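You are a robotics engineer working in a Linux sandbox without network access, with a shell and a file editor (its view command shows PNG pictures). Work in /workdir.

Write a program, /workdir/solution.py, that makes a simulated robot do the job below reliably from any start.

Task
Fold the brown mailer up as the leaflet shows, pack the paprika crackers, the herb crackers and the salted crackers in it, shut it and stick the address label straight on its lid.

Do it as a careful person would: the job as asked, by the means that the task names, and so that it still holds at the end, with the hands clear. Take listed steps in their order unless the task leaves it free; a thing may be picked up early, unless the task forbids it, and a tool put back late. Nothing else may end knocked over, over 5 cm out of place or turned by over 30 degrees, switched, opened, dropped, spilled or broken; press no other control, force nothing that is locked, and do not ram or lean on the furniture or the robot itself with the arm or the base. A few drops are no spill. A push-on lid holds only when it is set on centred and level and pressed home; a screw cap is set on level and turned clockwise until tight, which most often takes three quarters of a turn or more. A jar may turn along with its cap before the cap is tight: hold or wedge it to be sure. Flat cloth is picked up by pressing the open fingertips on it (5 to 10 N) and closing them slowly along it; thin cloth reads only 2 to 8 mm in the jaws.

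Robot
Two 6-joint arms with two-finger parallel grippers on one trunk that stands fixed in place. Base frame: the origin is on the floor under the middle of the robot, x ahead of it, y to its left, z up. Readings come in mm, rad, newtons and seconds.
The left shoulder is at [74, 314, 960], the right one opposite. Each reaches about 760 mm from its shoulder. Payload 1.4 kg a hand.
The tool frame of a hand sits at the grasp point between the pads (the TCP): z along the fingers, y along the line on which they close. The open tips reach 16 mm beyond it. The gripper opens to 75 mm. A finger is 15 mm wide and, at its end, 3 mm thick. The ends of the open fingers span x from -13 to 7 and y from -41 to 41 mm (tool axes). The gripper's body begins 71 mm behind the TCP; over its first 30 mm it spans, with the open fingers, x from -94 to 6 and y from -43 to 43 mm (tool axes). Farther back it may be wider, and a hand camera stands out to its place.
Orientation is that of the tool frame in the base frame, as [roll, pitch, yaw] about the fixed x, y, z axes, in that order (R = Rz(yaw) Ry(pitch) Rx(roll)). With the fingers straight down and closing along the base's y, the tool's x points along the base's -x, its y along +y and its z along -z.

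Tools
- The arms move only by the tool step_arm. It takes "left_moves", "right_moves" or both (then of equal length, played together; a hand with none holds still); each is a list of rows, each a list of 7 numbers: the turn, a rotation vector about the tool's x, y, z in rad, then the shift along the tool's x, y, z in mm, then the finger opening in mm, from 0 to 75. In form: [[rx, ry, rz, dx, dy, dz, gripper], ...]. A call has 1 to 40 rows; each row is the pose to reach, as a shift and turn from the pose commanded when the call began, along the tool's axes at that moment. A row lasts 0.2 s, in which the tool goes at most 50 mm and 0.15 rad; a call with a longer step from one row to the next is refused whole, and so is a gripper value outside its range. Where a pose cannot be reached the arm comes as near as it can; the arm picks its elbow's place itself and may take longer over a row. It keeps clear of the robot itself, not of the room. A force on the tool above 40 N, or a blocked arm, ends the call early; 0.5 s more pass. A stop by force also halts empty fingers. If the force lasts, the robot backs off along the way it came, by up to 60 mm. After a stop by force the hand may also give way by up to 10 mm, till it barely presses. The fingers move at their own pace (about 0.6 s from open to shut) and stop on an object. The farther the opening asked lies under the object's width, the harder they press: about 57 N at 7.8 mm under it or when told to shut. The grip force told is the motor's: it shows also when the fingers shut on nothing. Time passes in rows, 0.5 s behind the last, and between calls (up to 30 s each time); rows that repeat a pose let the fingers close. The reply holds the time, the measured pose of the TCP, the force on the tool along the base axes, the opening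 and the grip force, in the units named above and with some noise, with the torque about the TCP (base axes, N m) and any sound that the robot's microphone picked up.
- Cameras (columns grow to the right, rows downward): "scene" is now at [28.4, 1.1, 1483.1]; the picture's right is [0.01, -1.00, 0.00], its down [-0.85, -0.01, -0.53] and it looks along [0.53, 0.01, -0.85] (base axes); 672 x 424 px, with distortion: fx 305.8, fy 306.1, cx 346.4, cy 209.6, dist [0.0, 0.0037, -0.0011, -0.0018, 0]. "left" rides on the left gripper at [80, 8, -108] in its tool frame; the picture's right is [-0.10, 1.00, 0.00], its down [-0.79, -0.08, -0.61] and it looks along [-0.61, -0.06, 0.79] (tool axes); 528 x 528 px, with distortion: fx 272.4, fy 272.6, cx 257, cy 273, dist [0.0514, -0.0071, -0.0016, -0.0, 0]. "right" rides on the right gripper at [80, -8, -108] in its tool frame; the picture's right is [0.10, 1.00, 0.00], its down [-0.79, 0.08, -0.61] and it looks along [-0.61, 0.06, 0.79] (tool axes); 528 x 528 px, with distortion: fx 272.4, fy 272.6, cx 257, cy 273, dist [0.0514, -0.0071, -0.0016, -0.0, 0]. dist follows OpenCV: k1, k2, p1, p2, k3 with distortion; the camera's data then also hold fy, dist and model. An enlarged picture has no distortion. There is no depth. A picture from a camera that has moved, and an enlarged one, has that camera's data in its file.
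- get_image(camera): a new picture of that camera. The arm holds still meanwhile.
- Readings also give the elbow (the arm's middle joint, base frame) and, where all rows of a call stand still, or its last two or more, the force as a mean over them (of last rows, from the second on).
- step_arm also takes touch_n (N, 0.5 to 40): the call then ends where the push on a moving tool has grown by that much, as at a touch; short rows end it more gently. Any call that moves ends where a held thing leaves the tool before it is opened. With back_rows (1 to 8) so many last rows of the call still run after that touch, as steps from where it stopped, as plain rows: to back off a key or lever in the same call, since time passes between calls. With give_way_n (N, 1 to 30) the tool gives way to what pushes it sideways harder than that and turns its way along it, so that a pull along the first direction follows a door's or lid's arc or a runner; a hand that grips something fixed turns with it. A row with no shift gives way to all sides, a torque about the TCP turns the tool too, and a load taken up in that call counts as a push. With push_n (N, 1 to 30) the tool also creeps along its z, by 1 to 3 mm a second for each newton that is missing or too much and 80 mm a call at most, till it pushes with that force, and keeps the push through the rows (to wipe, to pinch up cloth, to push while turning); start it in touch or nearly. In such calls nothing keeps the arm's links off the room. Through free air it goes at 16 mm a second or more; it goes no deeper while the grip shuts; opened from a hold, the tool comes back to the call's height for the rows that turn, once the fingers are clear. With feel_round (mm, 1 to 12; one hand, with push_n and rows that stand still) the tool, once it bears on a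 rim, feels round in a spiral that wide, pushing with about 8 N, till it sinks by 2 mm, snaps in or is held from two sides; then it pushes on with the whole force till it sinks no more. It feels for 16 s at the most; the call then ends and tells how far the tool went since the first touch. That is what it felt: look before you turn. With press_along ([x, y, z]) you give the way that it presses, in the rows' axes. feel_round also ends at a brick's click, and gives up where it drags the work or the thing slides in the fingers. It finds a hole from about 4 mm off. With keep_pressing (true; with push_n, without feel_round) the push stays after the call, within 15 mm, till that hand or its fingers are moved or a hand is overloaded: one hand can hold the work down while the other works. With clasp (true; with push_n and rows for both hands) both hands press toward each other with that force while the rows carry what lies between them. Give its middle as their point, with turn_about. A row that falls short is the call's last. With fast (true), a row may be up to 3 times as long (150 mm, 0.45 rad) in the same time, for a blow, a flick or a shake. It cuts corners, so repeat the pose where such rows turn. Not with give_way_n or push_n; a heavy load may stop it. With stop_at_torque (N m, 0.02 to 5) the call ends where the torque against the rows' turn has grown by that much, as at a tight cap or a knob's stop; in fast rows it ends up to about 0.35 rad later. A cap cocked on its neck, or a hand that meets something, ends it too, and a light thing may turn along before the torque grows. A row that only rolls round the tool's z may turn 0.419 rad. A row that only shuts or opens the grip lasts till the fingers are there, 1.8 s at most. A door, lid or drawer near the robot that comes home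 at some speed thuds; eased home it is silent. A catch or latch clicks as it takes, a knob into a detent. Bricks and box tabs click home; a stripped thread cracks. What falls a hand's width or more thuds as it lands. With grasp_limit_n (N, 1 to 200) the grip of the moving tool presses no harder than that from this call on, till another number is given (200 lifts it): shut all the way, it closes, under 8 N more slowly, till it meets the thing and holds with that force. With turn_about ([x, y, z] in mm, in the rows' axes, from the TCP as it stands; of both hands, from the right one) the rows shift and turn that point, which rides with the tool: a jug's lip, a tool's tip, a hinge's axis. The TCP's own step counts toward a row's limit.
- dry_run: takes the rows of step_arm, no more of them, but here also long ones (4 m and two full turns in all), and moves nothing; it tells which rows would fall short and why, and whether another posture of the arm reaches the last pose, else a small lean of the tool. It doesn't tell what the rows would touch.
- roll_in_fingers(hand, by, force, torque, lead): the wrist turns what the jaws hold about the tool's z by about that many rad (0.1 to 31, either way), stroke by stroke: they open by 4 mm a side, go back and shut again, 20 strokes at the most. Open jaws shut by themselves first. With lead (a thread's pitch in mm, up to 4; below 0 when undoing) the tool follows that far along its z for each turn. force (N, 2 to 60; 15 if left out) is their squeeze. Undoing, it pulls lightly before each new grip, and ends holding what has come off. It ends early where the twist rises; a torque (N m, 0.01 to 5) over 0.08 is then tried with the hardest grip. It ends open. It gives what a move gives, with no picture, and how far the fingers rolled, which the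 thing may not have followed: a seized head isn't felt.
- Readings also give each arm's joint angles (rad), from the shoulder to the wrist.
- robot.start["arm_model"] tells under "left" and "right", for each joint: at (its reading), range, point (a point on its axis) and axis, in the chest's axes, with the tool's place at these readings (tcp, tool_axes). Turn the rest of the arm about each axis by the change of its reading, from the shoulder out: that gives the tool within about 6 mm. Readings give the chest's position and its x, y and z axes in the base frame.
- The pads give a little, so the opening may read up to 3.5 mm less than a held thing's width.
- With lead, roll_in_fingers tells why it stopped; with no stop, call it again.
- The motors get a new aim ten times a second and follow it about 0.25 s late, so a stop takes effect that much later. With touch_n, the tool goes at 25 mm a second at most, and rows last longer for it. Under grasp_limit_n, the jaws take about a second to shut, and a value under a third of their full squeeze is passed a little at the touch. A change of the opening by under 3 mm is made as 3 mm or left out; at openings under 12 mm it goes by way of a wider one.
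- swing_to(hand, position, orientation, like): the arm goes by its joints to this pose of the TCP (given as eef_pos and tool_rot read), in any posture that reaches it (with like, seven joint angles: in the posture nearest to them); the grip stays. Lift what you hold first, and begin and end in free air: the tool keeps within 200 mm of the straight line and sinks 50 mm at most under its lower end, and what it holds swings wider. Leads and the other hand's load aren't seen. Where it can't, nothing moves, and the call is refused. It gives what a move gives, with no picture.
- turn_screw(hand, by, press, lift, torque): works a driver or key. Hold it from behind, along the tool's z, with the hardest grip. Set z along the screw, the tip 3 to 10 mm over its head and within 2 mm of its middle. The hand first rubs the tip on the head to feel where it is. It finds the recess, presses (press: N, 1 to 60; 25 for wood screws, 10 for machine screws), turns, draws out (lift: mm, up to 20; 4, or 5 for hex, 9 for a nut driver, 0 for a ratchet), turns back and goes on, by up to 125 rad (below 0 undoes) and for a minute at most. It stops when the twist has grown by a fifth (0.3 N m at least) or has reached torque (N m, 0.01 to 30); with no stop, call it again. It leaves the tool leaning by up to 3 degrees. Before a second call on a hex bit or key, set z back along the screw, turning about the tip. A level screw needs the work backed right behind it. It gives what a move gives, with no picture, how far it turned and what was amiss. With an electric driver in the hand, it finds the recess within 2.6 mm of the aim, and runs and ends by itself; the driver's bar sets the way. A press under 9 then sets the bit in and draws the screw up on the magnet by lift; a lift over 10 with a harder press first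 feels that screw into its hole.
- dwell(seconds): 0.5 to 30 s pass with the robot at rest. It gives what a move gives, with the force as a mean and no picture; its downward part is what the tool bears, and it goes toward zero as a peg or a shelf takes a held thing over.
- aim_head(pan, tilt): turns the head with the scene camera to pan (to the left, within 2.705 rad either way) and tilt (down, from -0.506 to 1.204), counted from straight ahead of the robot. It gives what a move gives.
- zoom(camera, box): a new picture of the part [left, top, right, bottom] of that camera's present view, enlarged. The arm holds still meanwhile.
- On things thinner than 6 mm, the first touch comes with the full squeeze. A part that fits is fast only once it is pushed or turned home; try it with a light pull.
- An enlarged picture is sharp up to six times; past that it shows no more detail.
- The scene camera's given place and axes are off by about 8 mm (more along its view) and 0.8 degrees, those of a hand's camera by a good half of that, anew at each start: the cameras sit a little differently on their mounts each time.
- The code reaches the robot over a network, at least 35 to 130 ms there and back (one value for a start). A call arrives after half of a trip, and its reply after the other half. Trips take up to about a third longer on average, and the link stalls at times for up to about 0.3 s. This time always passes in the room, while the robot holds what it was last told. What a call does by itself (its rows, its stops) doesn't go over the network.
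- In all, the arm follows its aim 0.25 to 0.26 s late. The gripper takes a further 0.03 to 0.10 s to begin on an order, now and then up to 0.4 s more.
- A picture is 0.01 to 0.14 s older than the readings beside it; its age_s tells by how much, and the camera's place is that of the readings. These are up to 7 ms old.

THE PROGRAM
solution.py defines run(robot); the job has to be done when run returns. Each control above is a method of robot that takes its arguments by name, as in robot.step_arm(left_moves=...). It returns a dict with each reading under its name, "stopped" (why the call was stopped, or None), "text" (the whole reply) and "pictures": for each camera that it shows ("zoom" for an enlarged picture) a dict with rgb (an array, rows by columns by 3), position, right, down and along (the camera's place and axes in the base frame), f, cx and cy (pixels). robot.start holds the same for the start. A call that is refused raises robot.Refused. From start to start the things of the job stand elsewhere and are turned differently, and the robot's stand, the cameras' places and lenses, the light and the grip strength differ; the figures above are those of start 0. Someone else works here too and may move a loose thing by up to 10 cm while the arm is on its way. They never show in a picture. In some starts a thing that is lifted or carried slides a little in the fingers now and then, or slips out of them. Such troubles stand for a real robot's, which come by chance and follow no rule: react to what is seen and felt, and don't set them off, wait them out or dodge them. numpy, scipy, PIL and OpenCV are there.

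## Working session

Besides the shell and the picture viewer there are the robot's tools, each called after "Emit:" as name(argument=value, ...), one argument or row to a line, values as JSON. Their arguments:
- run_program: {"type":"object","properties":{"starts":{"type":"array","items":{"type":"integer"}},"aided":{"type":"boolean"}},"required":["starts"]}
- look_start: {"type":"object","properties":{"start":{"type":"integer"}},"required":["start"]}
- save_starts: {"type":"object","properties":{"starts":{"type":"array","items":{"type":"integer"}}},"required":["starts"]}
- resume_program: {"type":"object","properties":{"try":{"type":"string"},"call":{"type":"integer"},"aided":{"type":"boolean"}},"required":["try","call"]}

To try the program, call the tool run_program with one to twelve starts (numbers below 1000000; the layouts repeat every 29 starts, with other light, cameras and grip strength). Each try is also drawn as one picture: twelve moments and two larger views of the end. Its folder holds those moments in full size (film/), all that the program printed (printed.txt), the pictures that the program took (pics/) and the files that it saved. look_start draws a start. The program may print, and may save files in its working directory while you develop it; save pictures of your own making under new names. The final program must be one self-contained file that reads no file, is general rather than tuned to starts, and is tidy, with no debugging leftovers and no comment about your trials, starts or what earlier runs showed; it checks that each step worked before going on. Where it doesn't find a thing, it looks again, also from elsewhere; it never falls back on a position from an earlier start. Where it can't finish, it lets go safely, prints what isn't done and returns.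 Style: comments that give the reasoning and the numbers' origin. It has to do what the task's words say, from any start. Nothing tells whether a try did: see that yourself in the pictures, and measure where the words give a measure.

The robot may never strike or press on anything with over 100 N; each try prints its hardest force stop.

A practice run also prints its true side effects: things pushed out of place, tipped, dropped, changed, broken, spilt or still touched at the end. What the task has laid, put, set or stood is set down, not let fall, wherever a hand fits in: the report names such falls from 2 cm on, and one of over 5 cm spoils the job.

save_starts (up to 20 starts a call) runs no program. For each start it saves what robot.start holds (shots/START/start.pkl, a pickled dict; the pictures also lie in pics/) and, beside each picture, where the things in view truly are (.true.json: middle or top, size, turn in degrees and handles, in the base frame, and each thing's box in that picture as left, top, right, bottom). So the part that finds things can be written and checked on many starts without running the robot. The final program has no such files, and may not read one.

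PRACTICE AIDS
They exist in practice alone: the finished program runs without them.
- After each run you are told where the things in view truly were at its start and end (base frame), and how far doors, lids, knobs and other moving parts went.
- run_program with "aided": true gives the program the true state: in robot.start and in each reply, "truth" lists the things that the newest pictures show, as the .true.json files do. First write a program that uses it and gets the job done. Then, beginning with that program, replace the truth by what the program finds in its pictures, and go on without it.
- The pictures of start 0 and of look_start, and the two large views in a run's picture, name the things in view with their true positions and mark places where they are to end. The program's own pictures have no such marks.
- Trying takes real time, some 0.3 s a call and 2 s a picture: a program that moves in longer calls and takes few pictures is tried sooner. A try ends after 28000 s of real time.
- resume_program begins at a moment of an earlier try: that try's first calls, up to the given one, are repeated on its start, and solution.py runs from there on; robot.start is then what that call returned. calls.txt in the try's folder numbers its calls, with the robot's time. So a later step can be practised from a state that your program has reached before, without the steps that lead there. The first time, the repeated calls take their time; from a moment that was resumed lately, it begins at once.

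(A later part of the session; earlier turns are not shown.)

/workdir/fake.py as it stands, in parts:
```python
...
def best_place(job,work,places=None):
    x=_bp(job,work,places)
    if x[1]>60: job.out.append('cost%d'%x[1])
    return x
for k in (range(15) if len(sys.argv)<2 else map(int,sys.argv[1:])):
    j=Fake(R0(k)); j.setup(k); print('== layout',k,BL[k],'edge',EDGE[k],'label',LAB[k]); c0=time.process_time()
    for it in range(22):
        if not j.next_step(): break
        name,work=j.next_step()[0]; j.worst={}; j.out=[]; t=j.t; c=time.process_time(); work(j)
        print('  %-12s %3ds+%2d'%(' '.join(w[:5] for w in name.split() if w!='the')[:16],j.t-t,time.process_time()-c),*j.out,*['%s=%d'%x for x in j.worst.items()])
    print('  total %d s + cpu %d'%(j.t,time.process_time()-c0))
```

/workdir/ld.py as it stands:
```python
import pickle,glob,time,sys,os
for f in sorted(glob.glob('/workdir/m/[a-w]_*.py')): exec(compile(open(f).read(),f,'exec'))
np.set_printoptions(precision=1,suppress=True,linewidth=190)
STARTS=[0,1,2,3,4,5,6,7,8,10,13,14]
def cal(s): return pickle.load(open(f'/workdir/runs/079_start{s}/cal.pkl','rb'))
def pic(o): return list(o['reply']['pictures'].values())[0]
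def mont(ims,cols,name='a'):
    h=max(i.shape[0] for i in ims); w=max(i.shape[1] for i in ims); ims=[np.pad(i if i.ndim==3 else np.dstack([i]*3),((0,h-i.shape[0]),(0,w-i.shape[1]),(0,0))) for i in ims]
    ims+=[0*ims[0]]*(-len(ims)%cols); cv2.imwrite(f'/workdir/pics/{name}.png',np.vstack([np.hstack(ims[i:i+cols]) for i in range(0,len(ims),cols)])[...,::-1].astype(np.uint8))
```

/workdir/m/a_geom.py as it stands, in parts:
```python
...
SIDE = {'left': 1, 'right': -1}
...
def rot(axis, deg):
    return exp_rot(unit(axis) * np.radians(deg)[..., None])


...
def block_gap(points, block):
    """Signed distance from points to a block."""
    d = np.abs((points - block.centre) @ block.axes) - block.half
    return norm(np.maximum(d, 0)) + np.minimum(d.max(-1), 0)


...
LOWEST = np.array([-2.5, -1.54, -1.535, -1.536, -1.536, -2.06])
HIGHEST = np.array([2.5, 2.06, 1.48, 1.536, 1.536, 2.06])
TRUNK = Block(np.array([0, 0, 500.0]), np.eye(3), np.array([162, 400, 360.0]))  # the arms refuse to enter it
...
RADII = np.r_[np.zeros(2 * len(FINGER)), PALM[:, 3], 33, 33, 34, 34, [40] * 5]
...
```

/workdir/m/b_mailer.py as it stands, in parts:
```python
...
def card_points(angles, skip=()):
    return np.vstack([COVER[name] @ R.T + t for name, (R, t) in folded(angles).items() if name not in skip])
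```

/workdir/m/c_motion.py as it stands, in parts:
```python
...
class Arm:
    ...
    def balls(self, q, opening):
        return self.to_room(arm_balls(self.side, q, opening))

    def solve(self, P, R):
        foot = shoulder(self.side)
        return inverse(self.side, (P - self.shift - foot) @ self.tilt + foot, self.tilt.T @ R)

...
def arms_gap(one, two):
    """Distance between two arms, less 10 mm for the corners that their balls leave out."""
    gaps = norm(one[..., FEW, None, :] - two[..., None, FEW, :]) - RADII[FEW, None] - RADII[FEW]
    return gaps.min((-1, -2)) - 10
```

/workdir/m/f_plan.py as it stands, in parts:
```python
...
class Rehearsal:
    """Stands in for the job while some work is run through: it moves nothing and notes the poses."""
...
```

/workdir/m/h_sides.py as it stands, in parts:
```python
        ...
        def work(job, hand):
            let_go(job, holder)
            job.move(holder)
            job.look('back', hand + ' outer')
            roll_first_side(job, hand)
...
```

```bash
cd /workdir && python3 - <<'E'
s=open('fake.py').read()
s=s.replace("    if x[1]>60: job.out.append('cost%d'%x[1])\n",'''    if x[1]>60:
        r=Rehearsal(job); work(r); pl=x[0]; A=rot(Z,pl[2]); O=np.r_[pl[:2],740]; o=[]; BB={}
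        for h in SIDE:
            idx=[i for i,m in enumerate(r.moments) if h in m]; W=[r.moments[i][h] for i in idx]
            if not W: continue
            q,room=job.arms[h].solve(O+np.array([w.P for w in W])@A.T,A@np.array([w.R for w in W])); i=room.argmin(); m=np.minimum(q[i]-LOWEST,HIGHEST-q[i])
            if room[i]<.2: o.append('%s:j%s=%.2f@%d/%d'%(h[0],m.argmin() if m.min()<=room[i]+1e-6 else 'E',room[i],idx[i],len(r.moments)))
            B=job.arms[h].balls(q,[w.opening for w in W]); BB[h]=dict(zip(idx,B))
            for k,bl in dict(job.things,trunk=TRUNK).items():
                g=(block_gap(B,bl)-RADII).min(1)
                if g.min()<14: o.append('%s:%s=%d@%d'%(h[0],k,g.min(),idx[g.argmin()]))
        if len(BB)==2:
            g={i:arms_gap(BB['left'][i],BB['right'][i]) for i in BB['left'] if i in BB['right']}
            if g and min(g.values())<5: o.append('arms=%d@%d'%(min(g.values()),min(g,key=g.get)))
        for ang in (job.angles,r.angles):
          for k,bl in job.things.items():
            g=block_gap(card_points(ang)@A.T+O,bl).min()
            if g<10: o.append('card:%s=%d'%(k,g))
        job.out.append('[%d %s]'%(x[1],' '.join(dict.fromkeys(o))))
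''')
s=s.replace("        print('  %-12s","        if j.out or j.worst: print('  %-12s")
open('fake.py','w').write(s)
E
(python3 fake.py 0 1 2 3 4 5 6 7 > f1.txt &  python3 fake.py 8 9 10 11 12 13 14 > f2.txt; wait); cat f1.txt f2.txt | grep -E "==|\[|@" | cut -c1-230
```

```text
== layout 0 (451, -2, 13) edge 335 label (492, -350, -90)
  raise back wall  57s+ 2 [267 l:j3=0.15@19/25 r:feeder=2@16] ->(480,-46,20) feeder@overfold_back=2
  fold lid's flaps  92s+ 4 [67 l:j2=0.20@24/79] ->(420,43,5)
  stick label on  48s+ 4 feeder@peel_label=-3 limit@stick_label=-4
== layout 1 (408, -48, -3) edge 285 label (424, -404, -94)
  raise back wall  56s+ 2 [265 l:j3=0.02@19/25] ->(410,-18,10)
  stick label on  48s+ 2 feeder@peel_label=-2 limit@stick_label=-5
== layout 2 (477, 116, 8) edge 335 label (420, -218, -96)
  raise back wall  58s+ 2 [116 l:j5=0.13@14/25] ->(480,96,-20) limit@push_out=-7
  roll first side   52s+ 2 [437 r:j5=-0.05@4/30] ->(450,136,20)
  fold lid's flaps  94s+ 4 [985 l:j3=0.12@54/79 r:j3=0.08@49/79 r:feeder=-15@0] ->(440,36,10) limit@hold_lid=-11 feeder@prepare_lid=-15 feeder@fold_lid_flaps=-15 feeder@twist_flap=-14 feeder@fold_wing=-16 feeder@leave_lid=-12
  stick label on  46s+ 2 feeder@peel_label=-1
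== layout 3 (434, -57, 4) edge 285 label (426, -414, -91)
  raise back wall  57s+ 2 [155 l:j3=0.11@19/25] ->(460,-57,20)
  fold right ears   39s+ 3 ->(470,-57,-10) feeder@push_ear=-3
  stick label on  48s+ 4 feeder@peel_label=-4 limit@stick_label=-5
== layout 4 (426, 41, -11) edge 285 label (426, -313, -87)
  raise back wall  57s+ 2 [114 r:jE=0.11@1/25] ->(420,81,-10)
  fold lid's flaps  92s+ 4 [286 l:j3=0.07@54/79 r:jE=0.15@65/79]
  stick label on  47s+ 2 feeder@peel_label=-1
== layout 5 (450, -120, 0) edge 285 label (442, -450, -90)
  raise back wall  58s+ 1 [275 r:j5=0.07@14/25 card:tray=9 card:leaflet=9] ->(480,-124,20)
  raise front wall  24s+ 1 [68 r:j2=0.16@4/9] ->(370,-134,5) ->(380,-144,-10)
  fold right ears   43s+ 4 ->(390,-144,5) [132 r:feeder=7@1] ->(360,-134,0)
  roll first side   53s+ 2 [269 r:feeder=-1@2] [158 l:j5=0.09@5/30] ->(380,-104,-10)
  stick label on  48s+ 2 feeder@peel_label=-3 limit@stick_label=-3
== layout 6 (477, 101, 15) edge 335 label (455, -264, -96)
  raise back wall  59s+ 2 [80 r:j3=0.18@19/25] ->(480,61,-20) limit@push_out=-11
  roll first side   51s+ 1 [112 r:j5=0.13@5/30] [66 l:tray=10@3] ->(430,131,20)
  fold lid's flaps  95s+ 4 [988 r:feeder=-21@49] ->(410,1,0) limit@hold_lid=-8 feeder@prepare_lid=-14 feeder@fold_lid_flaps=-14 feeder@twist_flap=-14 feeder@fold_wing=-21 feeder@leave_lid=-21
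  stick label on  47s+ 3 feeder@peel_label=-2 limit@stick_label=-6
== layout 7 (409, -101, 22) edge 285 label (401, -464, -95)
  raise back wall  57s+ 2 [114 l:jE=0.11@1/25] ->(420,-81,10)
  roll first side   52s+ 2 [83 l:tray=10@3] ->(410,-71,-10)
  stick label on  49s+ 3 feeder@peel_label=-4 limit@stick_label=-3
== layout 8 (393, -52, 4) edge 235 label (392, -450, -90)
  raise back wall  57s+ 2 [154 l:j3=0.12@19/25] ->(340,-152,0) trunk@overfold_back=14
  roll first side   52s+ 3 [114 l:j5=0.19@5/30 l:tray=10@3] ->(410,-72,-10)
  stick label on  49s+ 4 feeder@peel_label=-3 limit@stick_label=-3
== layout 9 (451, 20, -8) edge 335 label (443, -384, -73)
  raise back wall  57s+ 2 [112 r:jE=0.11@1/25] ->(480,10,-20)
  fold lid's flaps  93s+ 4 [62 ] ->(400,10,0)
  stick label on  48s+ 3 feeder@peel_label=-4 limit@stick_label=-8 trunk@stick_label=10
== layout 10 (350, -6, 4) edge 235 label (378, -371, -82)
  raise back wall  56s+ 3 [500 l:j3=0.06@19/25 l:leaflet=6@1 r:feeder=12@16 card:tray=8] ->(340,4,0) trunk@overfold_back=14
  stick label on  47s+ 2 feeder@peel_label=-2
== layout 11 (387, -7, 13) edge 285 label (411, -412, -89)
  raise back wall  56s+ 2 [261 l:j3=0.02@19/25] ->(410,-17,10)
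  stick label on  48s+ 3 feeder@peel_label=-4 limit@stick_label=-5
== layout 12 (426, 37, 7) edge 285 label (386, -326, -77)
  raise back wall  57s+ 2 [158 r:jE=0.08@1/25] ->(420,46,-10)
  fold right ears   30s+ 3 ->(420,36,0) feeder@push_ear=3
  fold lid's flaps  94s+ 4 [296 l:j2=0.04@24/79 r:j3=0.18@65/79] ->(400,76,10)
  stick label on  47s+ 2 feeder@peel_label=-2 limit@stick_label=-3
== layout 13 (455, -81, -6) edge 335 label (481, -458, -88)
  raise back wall  58s+ 1 [96 r:j5=0.16@14/25] ->(480,-81,20)
  roll first side   53s+ 1 [110 l:j5=0.20@5/30 l:tray=10@3] ->(410,-71,-10)
  stick label on  48s+ 2 feeder@peel_label=-3 limit@stick_label=-3
== layout 14 (468, 118, 5) edge 335 label (422, -237, -91)
  raise back wall  59s+ 2 [95 l:j5=0.17@14/25] ->(480,78,-20) limit@push_out=-3
  roll first side   52s+ 1 [257 r:j5=0.03@4/30] ->(430,128,20)
  fold lid's flaps  99s+ 4 [987 r:feeder=-21@45] ->(420,-2,0) limit@hold_lid=-8 feeder@prepare_lid=-14 feeder@fold_lid_flaps=-14 feeder@twist_flap=-14 feeder@fold_wing=-21 feeder@leave_lid=-21
  stick label on  47s+ 2 feeder@peel_label=-1 limit@stick_label=-5
```

```bash
cd /workdir; ls; wc -l m/*.py; cat m/a_geom.py m/b_mailer.py
```

```text
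cal1.py
cal2.py
calout.pkl
cals.pkl
f1.txt
f2.txt
fake.py
fixes.pkl
id1.py
id2.py
id3.py
kin.py
ld.py
lg.sh
m
mk.sh
mont.py
ov.py
pics
pr.py
rect.py
runs
s1.py
s10.py
s11.py
s12.py
s13.py
s2.py
s3.py
s4.py
s5.py
s6.py
s7.py
s8.py
s9.py
sh.sh
shots
solution.py
src
start0
t1.py
t2.py
t3.py
t4.py
t5.py
t6.py
t7.py
   223 m/a_geom.py
    98 m/b_mailer.py
   349 m/c_motion.py
   166 m/d_vision.py
   176 m/e_calib.py
   110 m/f_plan.py
   230 m/g_walls.py
   202 m/h_sides.py
   320 m/i_pack.py
   212 m/k_job.py
    29 m/x_collect.py
  2115 total
"""Fold the brown mailer, pack the three cracker boxes, shut it and label it.

The arms are soft and their readings are a few degrees off, so the program first
calibrates both arms and all cameras against the flat blank, whose shape it knows.
From then on it follows the mailer by fitting a folding model to enlarged scene
pictures, and gives every move in the mailer's own frame. Creased card springs back
by about half of its furthest fold, so most creases are bent well past their goal.

Units are mm, newtons and degrees; joint angles are in rad.
"""
from collections import namedtuple

import cv2
import numpy as np
from scipy.optimize import least_squares
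from scipy.sparse.csgraph import dijkstra
from scipy.spatial.transform import Rotation


class Trouble(Exception):
    """A step did not work out; the hands let go and it may be tried again."""


# ------------------------------------------------------------------ geometry

X, Y, Z = np.eye(3)
SIDE = {'left': 1, 'right': -1}
DOWN = np.diag([-1.0, 1.0, -1.0])  # fingers down, closing along y, camera toward the robot


def other(hand):
    return 'left' if hand == 'right' else 'right'


def sin(deg):
    return np.sin(np.radians(deg))


def cos(deg):
    return np.cos(np.radians(deg))


def norm(v):
    return np.linalg.norm(v, axis=-1)


def unit(v):
    v = np.asarray(v, float)
    return v / norm(v)[..., None]


def transposed(R):
    return np.swapaxes(R, -1, -2)


def exp_rot(v):
    """Matrices of rotation vectors (rad)."""
    v = np.asarray(v, float)
    return Rotation.from_rotvec(v.reshape(-1, 3)).as_matrix().reshape(v.shape[:-1] + (3, 3))


def log_rot(R):
    """Rotation vectors (rad) of matrices."""
    return Rotation.from_matrix(R.reshape(-1, 3, 3)).as_rotvec().reshape(R.shape[:-1])


def rot(axis, deg):
    return exp_rot(unit(axis) * np.radians(deg)[..., None])


def frame(z, y):
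    """Tool axes with the fingers along z, closing as nearly along y as they can."""
    z = unit(z)
    x = unit(np.cross(y, z))
    return np.stack([x, np.cross(z, x), z], -1)


def apply(R, v):
    return (R @ v[..., None])[..., 0]


def leaning(toward, tilt, spin):
    """Fingers down, spun about the vertical, the hand then leant over toward an azimuth."""
    return rot(Z, toward) @ rot(Y, tilt) @ rot(Z, spin - toward) @ DOWN


def grid(*values):
    """All combinations of the values, one a row."""
    return np.stack(np.meshgrid(*values), -1).reshape(-1, len(values)).astype(float)


def newton_step(misses, size, scale):
    """One Gauss-Newton step on `misses`, which takes a batch of steps. Misses far beyond
    `scale` count for little. Returns the step, the misses left, and the normal matrix."""
    batch = misses(np.vstack([np.zeros(size), 0.01 * np.eye(size)]))
    slopes, step = (batch[1:] - batch[0]).T / 0.01, np.zeros(size)
    for _ in range(6):
        weighted = slopes.T / (1 + ((batch[0] + slopes @ step) / scale) ** 2)
        step = -np.linalg.solve(weighted @ slopes, weighted @ batch[0])
    return step, batch[0] + slopes @ step, weighted @ slopes


# A block is an obstacle: its middle, its axes and its half sizes.
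Block = namedtuple('Block', 'centre axes half')


def block_gap(points, block):
    """Signed distance from points to a block."""
    d = np.abs((points - block.centre) @ block.axes) - block.half
    return norm(np.maximum(d, 0)) + np.minimum(d.max(-1), 0)


# ------------------------------------------------------------------ the arms

# Link sizes and joint ranges are those of robot.start["arm_model"]. The joints are
# counted alike on both sides: yaw, shoulder, elbow, wrist pitch, wrist yaw, roll.
# The program's own tool point is the middle between the fingertips, 16 mm past the TCP.
TIP = 16.0
UPPER_ARM, FOREARM, WRIST, HAND = 264.0, np.array([245.0, 0, 60]), 74.0, np.array([44.0, 0, 166.3 + TIP])
AHEAD = np.array([[0, 0, 1.0], [0, 1, 0], [-1, 0, 0]])
LOWEST = np.array([-2.5, -1.54, -1.535, -1.536, -1.536, -2.06])
HIGHEST = np.array([2.5, 2.06, 1.48, 1.536, 1.536, 2.06])
TRUNK = Block(np.array([0, 0, 500.0]), np.eye(3), np.array([162, 400, 360.0]))  # the arms refuse to enter it


def shoulder(side):
    return np.array([60, 300.0 * side, 960])


def forward(side, q):
    """Fingertip point, tool axes, and a point and an axis of each joint."""
    q = np.asarray(q, float)
    R0 = exp_rot(Z * q[..., 0:1])
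    R1 = R0 @ exp_rot(Y * q[..., 1:2])
    R2 = R1 @ exp_rot(Y * q[..., 2:3])
    R3 = R2 @ exp_rot(Y * q[..., 3:4])
    R = R3 @ exp_rot(Z * q[..., 4:5]) @ exp_rot(X * q[..., 5:6]) @ AHEAD
    p1 = shoulder(side) + 20 * R0[..., 0]
    p2 = p1 + UPPER_ARM * R1[..., 2]
    p3 = p2 + R2 @ FOREARM
    p4 = p3 + WRIST * R3[..., 0]
    points = np.stack([p1 - 20 * R0[..., 0], p1, p2, p3, p4, p4], -2)
    axes = np.stack([R0[..., 2], R0[..., 1], R0[..., 1], R0[..., 1], R3[..., 2], R[..., 2]], -2)
    return p4 + R @ HAND, R, points, axes


def inverse(side, P, R):
    """Joint angles for a fingertip pose, and how far (rad) they stay from the nearest limit."""
    W = P - R @ HAND - shoulder(side)
    yaw = np.arctan2(W[..., 1], W[..., 0])
    L = exp_rot(-Z * yaw[..., None]) @ R
    pitch = (np.arctan2(-L[..., 2, 2], L[..., 0, 2]) + 1.8) % (2 * np.pi) - 1.8
    swing = np.arcsin(np.clip(L[..., 1, 2], -1, 1))
    T = exp_rot(-Z * swing[..., None]) @ exp_rot(-Y * pitch[..., None]) @ L
    out = np.hypot(W[..., 0], W[..., 1]) - 20 - WRIST * np.cos(pitch)
    up = W[..., 2] + WRIST * np.sin(pitch)
    fore = norm(FOREARM)
    stretch = (out ** 2 + up ** 2 - UPPER_ARM ** 2 - fore ** 2) / (2 * UPPER_ARM * fore)
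    bend = np.arccos(np.clip(stretch, -1, 1))
    lift = np.arctan2(out, up) - np.arctan2(fore * np.sin(bend), UPPER_ARM + fore * np.cos(bend))
    elbow = bend - np.arctan2(FOREARM[0], FOREARM[2])
    q = np.stack([yaw, lift, elbow, pitch - lift - elbow, swing, np.arctan2(T[..., 2, 1], T[..., 1, 1])], -1)
    room = np.minimum(q - LOWEST, HIGHEST - q).min(-1)
    return q, np.minimum(room, np.minimum(bend - 0.3, (0.98 - stretch) * 5))  # a straight elbow is a limit too


def robot_joints(side, q):
    """The seven angles by which the robot itself names this posture."""
    return [-side * q[0], q[1], 0.0, q[2] + np.pi / 2, q[3], np.pi / 2 + side * q[4], -side * q[5]]


def weight_torque(side, q):
    """Torque (N m) of the arm's own weight on each joint, from rough link masses."""
    P, R, points, axes = forward(side, q)
    middles = np.concatenate([(points[..., 1:4, :] + points[..., 2:5, :]) / 2, points[..., 4:5, :],
                              (P + R @ [-44, 0, -101])[..., None, :]], -2)
    borne = np.triu(np.ones((6, 5)), -1) * [1.5, 1.0, 0.45, 0.4, 0.7]
    lever = borne @ middles - borne.sum(1)[:, None] * points
    return (np.cross(lever, -9.81e-3 * Z) * axes).sum(-1)


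# The hand as points and balls (x, y, z, radius) from the fingertips, measured in the scene
# camera's pictures. A finger is a wedge that widens toward -x; its y counts from the pad.
FINGER = np.array([(7, 0, z, 0) for z in np.linspace(0, -71, 6)]
                  + [(-6, 0, 0, 0), (-25, 0, -24, 0), (-47, 0, -46, 0), (-68, 0, -64, 0), (-94, 0, -73, 0),
                     (7, 3, 0, 0), (-6, 3, 0, 0), (7, 4.5, -15, 0), (-15, 4.5, -12, 0), (7, 6.5, -30, 0),
                     (-30, 6.5, -30, 0), (7, 15, -51, 0), (-52, 15, -51, 0)]
                  + [(x, 25, -72, 0) for x in np.linspace(7, -94, 5)], float)
PALM = np.array([(x, y, -95, 9) for x in (-86, -65, -44, -23, -2) for y in (-37, -12, 12, 37)]
                + [(-44, 0, z, 30) for z in (-126, -151, -176, -201)]
                + [(x, 0, -136, 8) for x in (0, 20, 40, 60)] + [(80, 0, -128, 14)], float)
RADII = np.r_[np.zeros(2 * len(FINGER)), PALM[:, 3], 33, 33, 34, 34, [40] * 5]
FEW = np.r_[0, 5, 10, 20, 23, len(FINGER) + np.array([0, 5, 10, 20, 23]), 2 * len(FINGER):len(RADII)]
NEAR_TIP = np.r_[np.tile(norm(FINGER[:, :3]) < 35, 2), np.zeros(len(RADII) - 2 * len(FINGER), bool)]


def arm_balls(side, q, opening):
    """Middles of the balls (see RADII) that make up fingers, palm, wrist and forearm."""
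    P, R, points, axes = forward(side, q)
    finger = FINGER[:, :3] + Y * np.asarray(opening)[..., None, None] / 2
    palm = np.broadcast_to(PALM[:, :3], finger.shape[:-2] + (len(PALM), 3))
    hand = P[..., None, :] + np.concatenate([finger, finger * [1, -1, 1], palm], -2) @ transposed(R)
    elbow, bend, wrist = (points[..., k, :] for k in (2, 3, 4))
    arm = ([wrist + axes[..., 4, :] * k for k in (47, 70)] + [bend, (bend + wrist) / 2]
           + [bend + (elbow - bend) * k for k in (0.12, 0.3, 0.5, 0.7, 1)])
    return np.concatenate([hand, np.stack(arm, -2)], -2)


def hand_gap(P, R, opening, points):
    """Rough distance from a hand to the nearest of some points; each part is cut out by planes."""
    local = ((points - P[..., None, :]) @ R).astype(np.float32)
    x, y, z = local[..., 0], np.abs(local[..., 1]), local[..., 2]
    out = y - opening / 2
    parts = [(-out, z, -46 - z, x - 7, (-x - 6) * 0.746 + z * 0.665, (out - 3) * 0.98 + z * 0.2),  # finger's end
             (-out, z + 46, -87 - z, x - 7, -x - 95, (-x - 47) * 0.5 + (z + 46) * 0.867, out - 25,
              (out - 13) * 0.9 + (z + 46) * 0.43),  # finger's root
             (x - 7, -x - 95, y - 46, z + 87, -104 - z),  # rail
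             (np.hypot(x + 44, y) - 30, z + 104, -215 - z),  # motor
             (np.abs(x - 80) - 15, y - 22, np.abs(z + 124) - 16),  # camera
             (x - 70, -x - 15, y - 9, np.abs(z + 136) - 8)]  # its stem
    return np.min([np.maximum.reduce(part) for part in parts], 0).min(-1)


# ------------------------------------------------------------------ the mailer

# The mailer's frame: origin on the table under the middle of the base, x toward the lid,
# y to the left. All sizes were measured in pictures of the flat blank.
CARD = 2.8  # thickness; the creases lie in the card's middle plane
WALL_X, SIDE_Y, LID_X, TUCK_X = 56.5, 98.2, 114.5, 223.7  # where the main creases run on the blank

# A panel hangs on its parent by a crease through `crease`, and lies in direction `away` from it.
Panel = namedtuple('Panel', 'parent crease away outline')


def rectangle(x0, x1, y0, y1):
    return [(x0, y0), (x1, y0), (x1, y1), (x0, y1)]


def with_mirror(half):
    return half + [(x, -y) for x, y in half[::-1] if y]


def make_panels():
    panels = {
        'base': Panel(None, None, None, rectangle(-WALL_X, WALL_X, -SIDE_Y, SIDE_Y)),
        'front': Panel('base', (-WALL_X, 0), (-1, 0), with_mirror(
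            [(-WALL_X, 95.5), (-114, 95.5), (-114, 10.5), (-108.6, 9), (-104.9, 5.2), (-103.5, 0)])),
        'back': Panel('base', (WALL_X, 0), (1, 0), rectangle(WALL_X, LID_X, -95.5, 95.5)),
        'lid': Panel('back', (LID_X, 0), (1, 0), rectangle(LID_X, TUCK_X, -87.7, 87.7)),
        'tuck': Panel('lid', (TUCK_X, 0), (1, 0), with_mirror(
            [(TUCK_X, -82.2), (254.5, -82.2), (262.5, -80.6), (269.3, -76), (273.9, -69.2), (275.5, -61)]))}
    ear = [(59.3, 94.8), (112, 94.8), (110.3, 123.4), (96.3, 147.7), (62.8, 147.7), (59.3, 144.5)]
    inner = [(-53.5, 163), (53.5, 163), (50.8, 219.6), (40.5, 219.6), (38.5, 222.5), (20, 222.5), (18, 219.6),
             (-18, 219.6), (-20, 222.5), (-38.5, 222.5), (-40.5, 219.6), (-50.8, 219.6)]
    wing = [(117, 86), (217.2, 86), (200.3, 136.1), (163.5, 136.1), (147.8, 126.4), (131.3, 113.3), (123.5, 105),
            (117, 96)]
    for hand, s in SIDE.items():
        for name, parent, crease, outline, flip in (
                ('front ear', 'front', 94.8, ear, -1), ('back ear', 'back', 94.8, ear, 1),
                ('outer', 'base', SIDE_Y, rectangle(-58, 58, SIDE_Y, 156.3), 1),
                ('top', hand + ' outer', 156.3, rectangle(-54, 54, 156.3, 163), 1),
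                ('inner', hand + ' top', 163, inner, 1), ('wing', 'lid', 86, wing, 1)):
            panels[f'{hand} {name}'] = Panel(parent, (0, s * crease), (0, s),
                                             [(flip * x, s * y) for x, y in outline][::flip * s])
    return panels


PANELS = make_panels()  # outlines run anticlockwise
BLANK = np.array(with_mirror([
    (-103.5, 0), (-104.9, 5.2), (-108.6, 9), (-114, 10.5), (-114, 95.5), (-112, 96), (-110.3, 123.4),
    (-96.3, 147.7), (-62.8, 147.7), (-59.3, 144.5), (-58, 144.5), (-58, 157.3), (-53.5, 157.3), (-50.8, 219.6),
    (-40.5, 219.6), (-38.5, 222.5), (-20, 222.5), (-18, 219.6), (18, 219.6), (20, 222.5), (38.5, 222.5),
    (40.5, 219.6), (50.8, 219.6), (53.5, 157.3), (58, 157.3), (58, 144.5), (59.3, 144.5), (62.8, 147.7),
    (96.3, 147.7), (110.3, 123.4), (112, 96), (117, 96), (119.5, 99), (123.5, 105), (131.3, 113.3),
    (147.8, 126.4), (163.5, 136.1), (200.3, 136.1), (217.2, 87.7), (223.7, 87.7), (223.7, 82.2), (254.5, 82.2),
    (262.5, 80.6), (269.3, 76), (273.9, 69.2), (275.5, 61)]))[::-1]


def folded(angles):
    """For each panel the turn and shift that take its flat points (x, y, 0) to the mailer's frame."""
    poses = {'base': (np.eye(3), CARD / 2 * Z)}
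    for name, panel in PANELS.items():
        if panel.parent:
            R, t = poses[panel.parent]
            crease = np.array([*panel.crease, 0.0])
            turn = rot([panel.away[1], -panel.away[0], 0], angles.get(name, 0.0))
            poses[name] = R @ turn, t + apply(R, crease - turn @ crease)
    return poses


def edge_points(outline, step):
    """Points along the longer edges of an outline, clear of its corners, with their outward normals."""
    points, normals = [], []
    outline = np.asarray(outline, float)
    for a, b in zip(outline, np.roll(outline, -1, 0)):
        length = norm(b - a)
        if length >= 7:
            count, along = max(1, int((length - 4) / step)), (b - a) / length
            points += [[*(a + along * (2 + (length - 4) * (k + 0.5) / count)), 0] for k in range(count)]
            normals += [[along[1], -along[0], 0]] * count
    return np.array(points), np.array(normals)


def cover(outline):
    """Points on and in an outline, dense enough that no finger passes between them."""
    outline = np.array(outline, np.float32)
    low, high = outline.min(0), outline.max(0)
    rim = [np.linspace(a, b, int(norm(b - a) / 7) + 1, endpoint=False)
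           for a, b in zip(outline, np.roll(outline, -1, 0))]
    inside = [(x, y) for x in np.arange(low[0] + 7, high[0] - 3, 14) for y in np.arange(low[1] + 7, high[1] - 3, 14)
              if cv2.pointPolygonTest(outline, (float(x), float(y)), False) > 0]
    return np.pad(np.vstack(rim + inside), ((0, 0), (0, 1)))


COVER = {name: cover(panel.outline) for name, panel in PANELS.items()}


def card_points(angles, skip=()):
    return np.vstack([COVER[name] @ R.T + t for name, (R, t) in folded(angles).items() if name not in skip])
```

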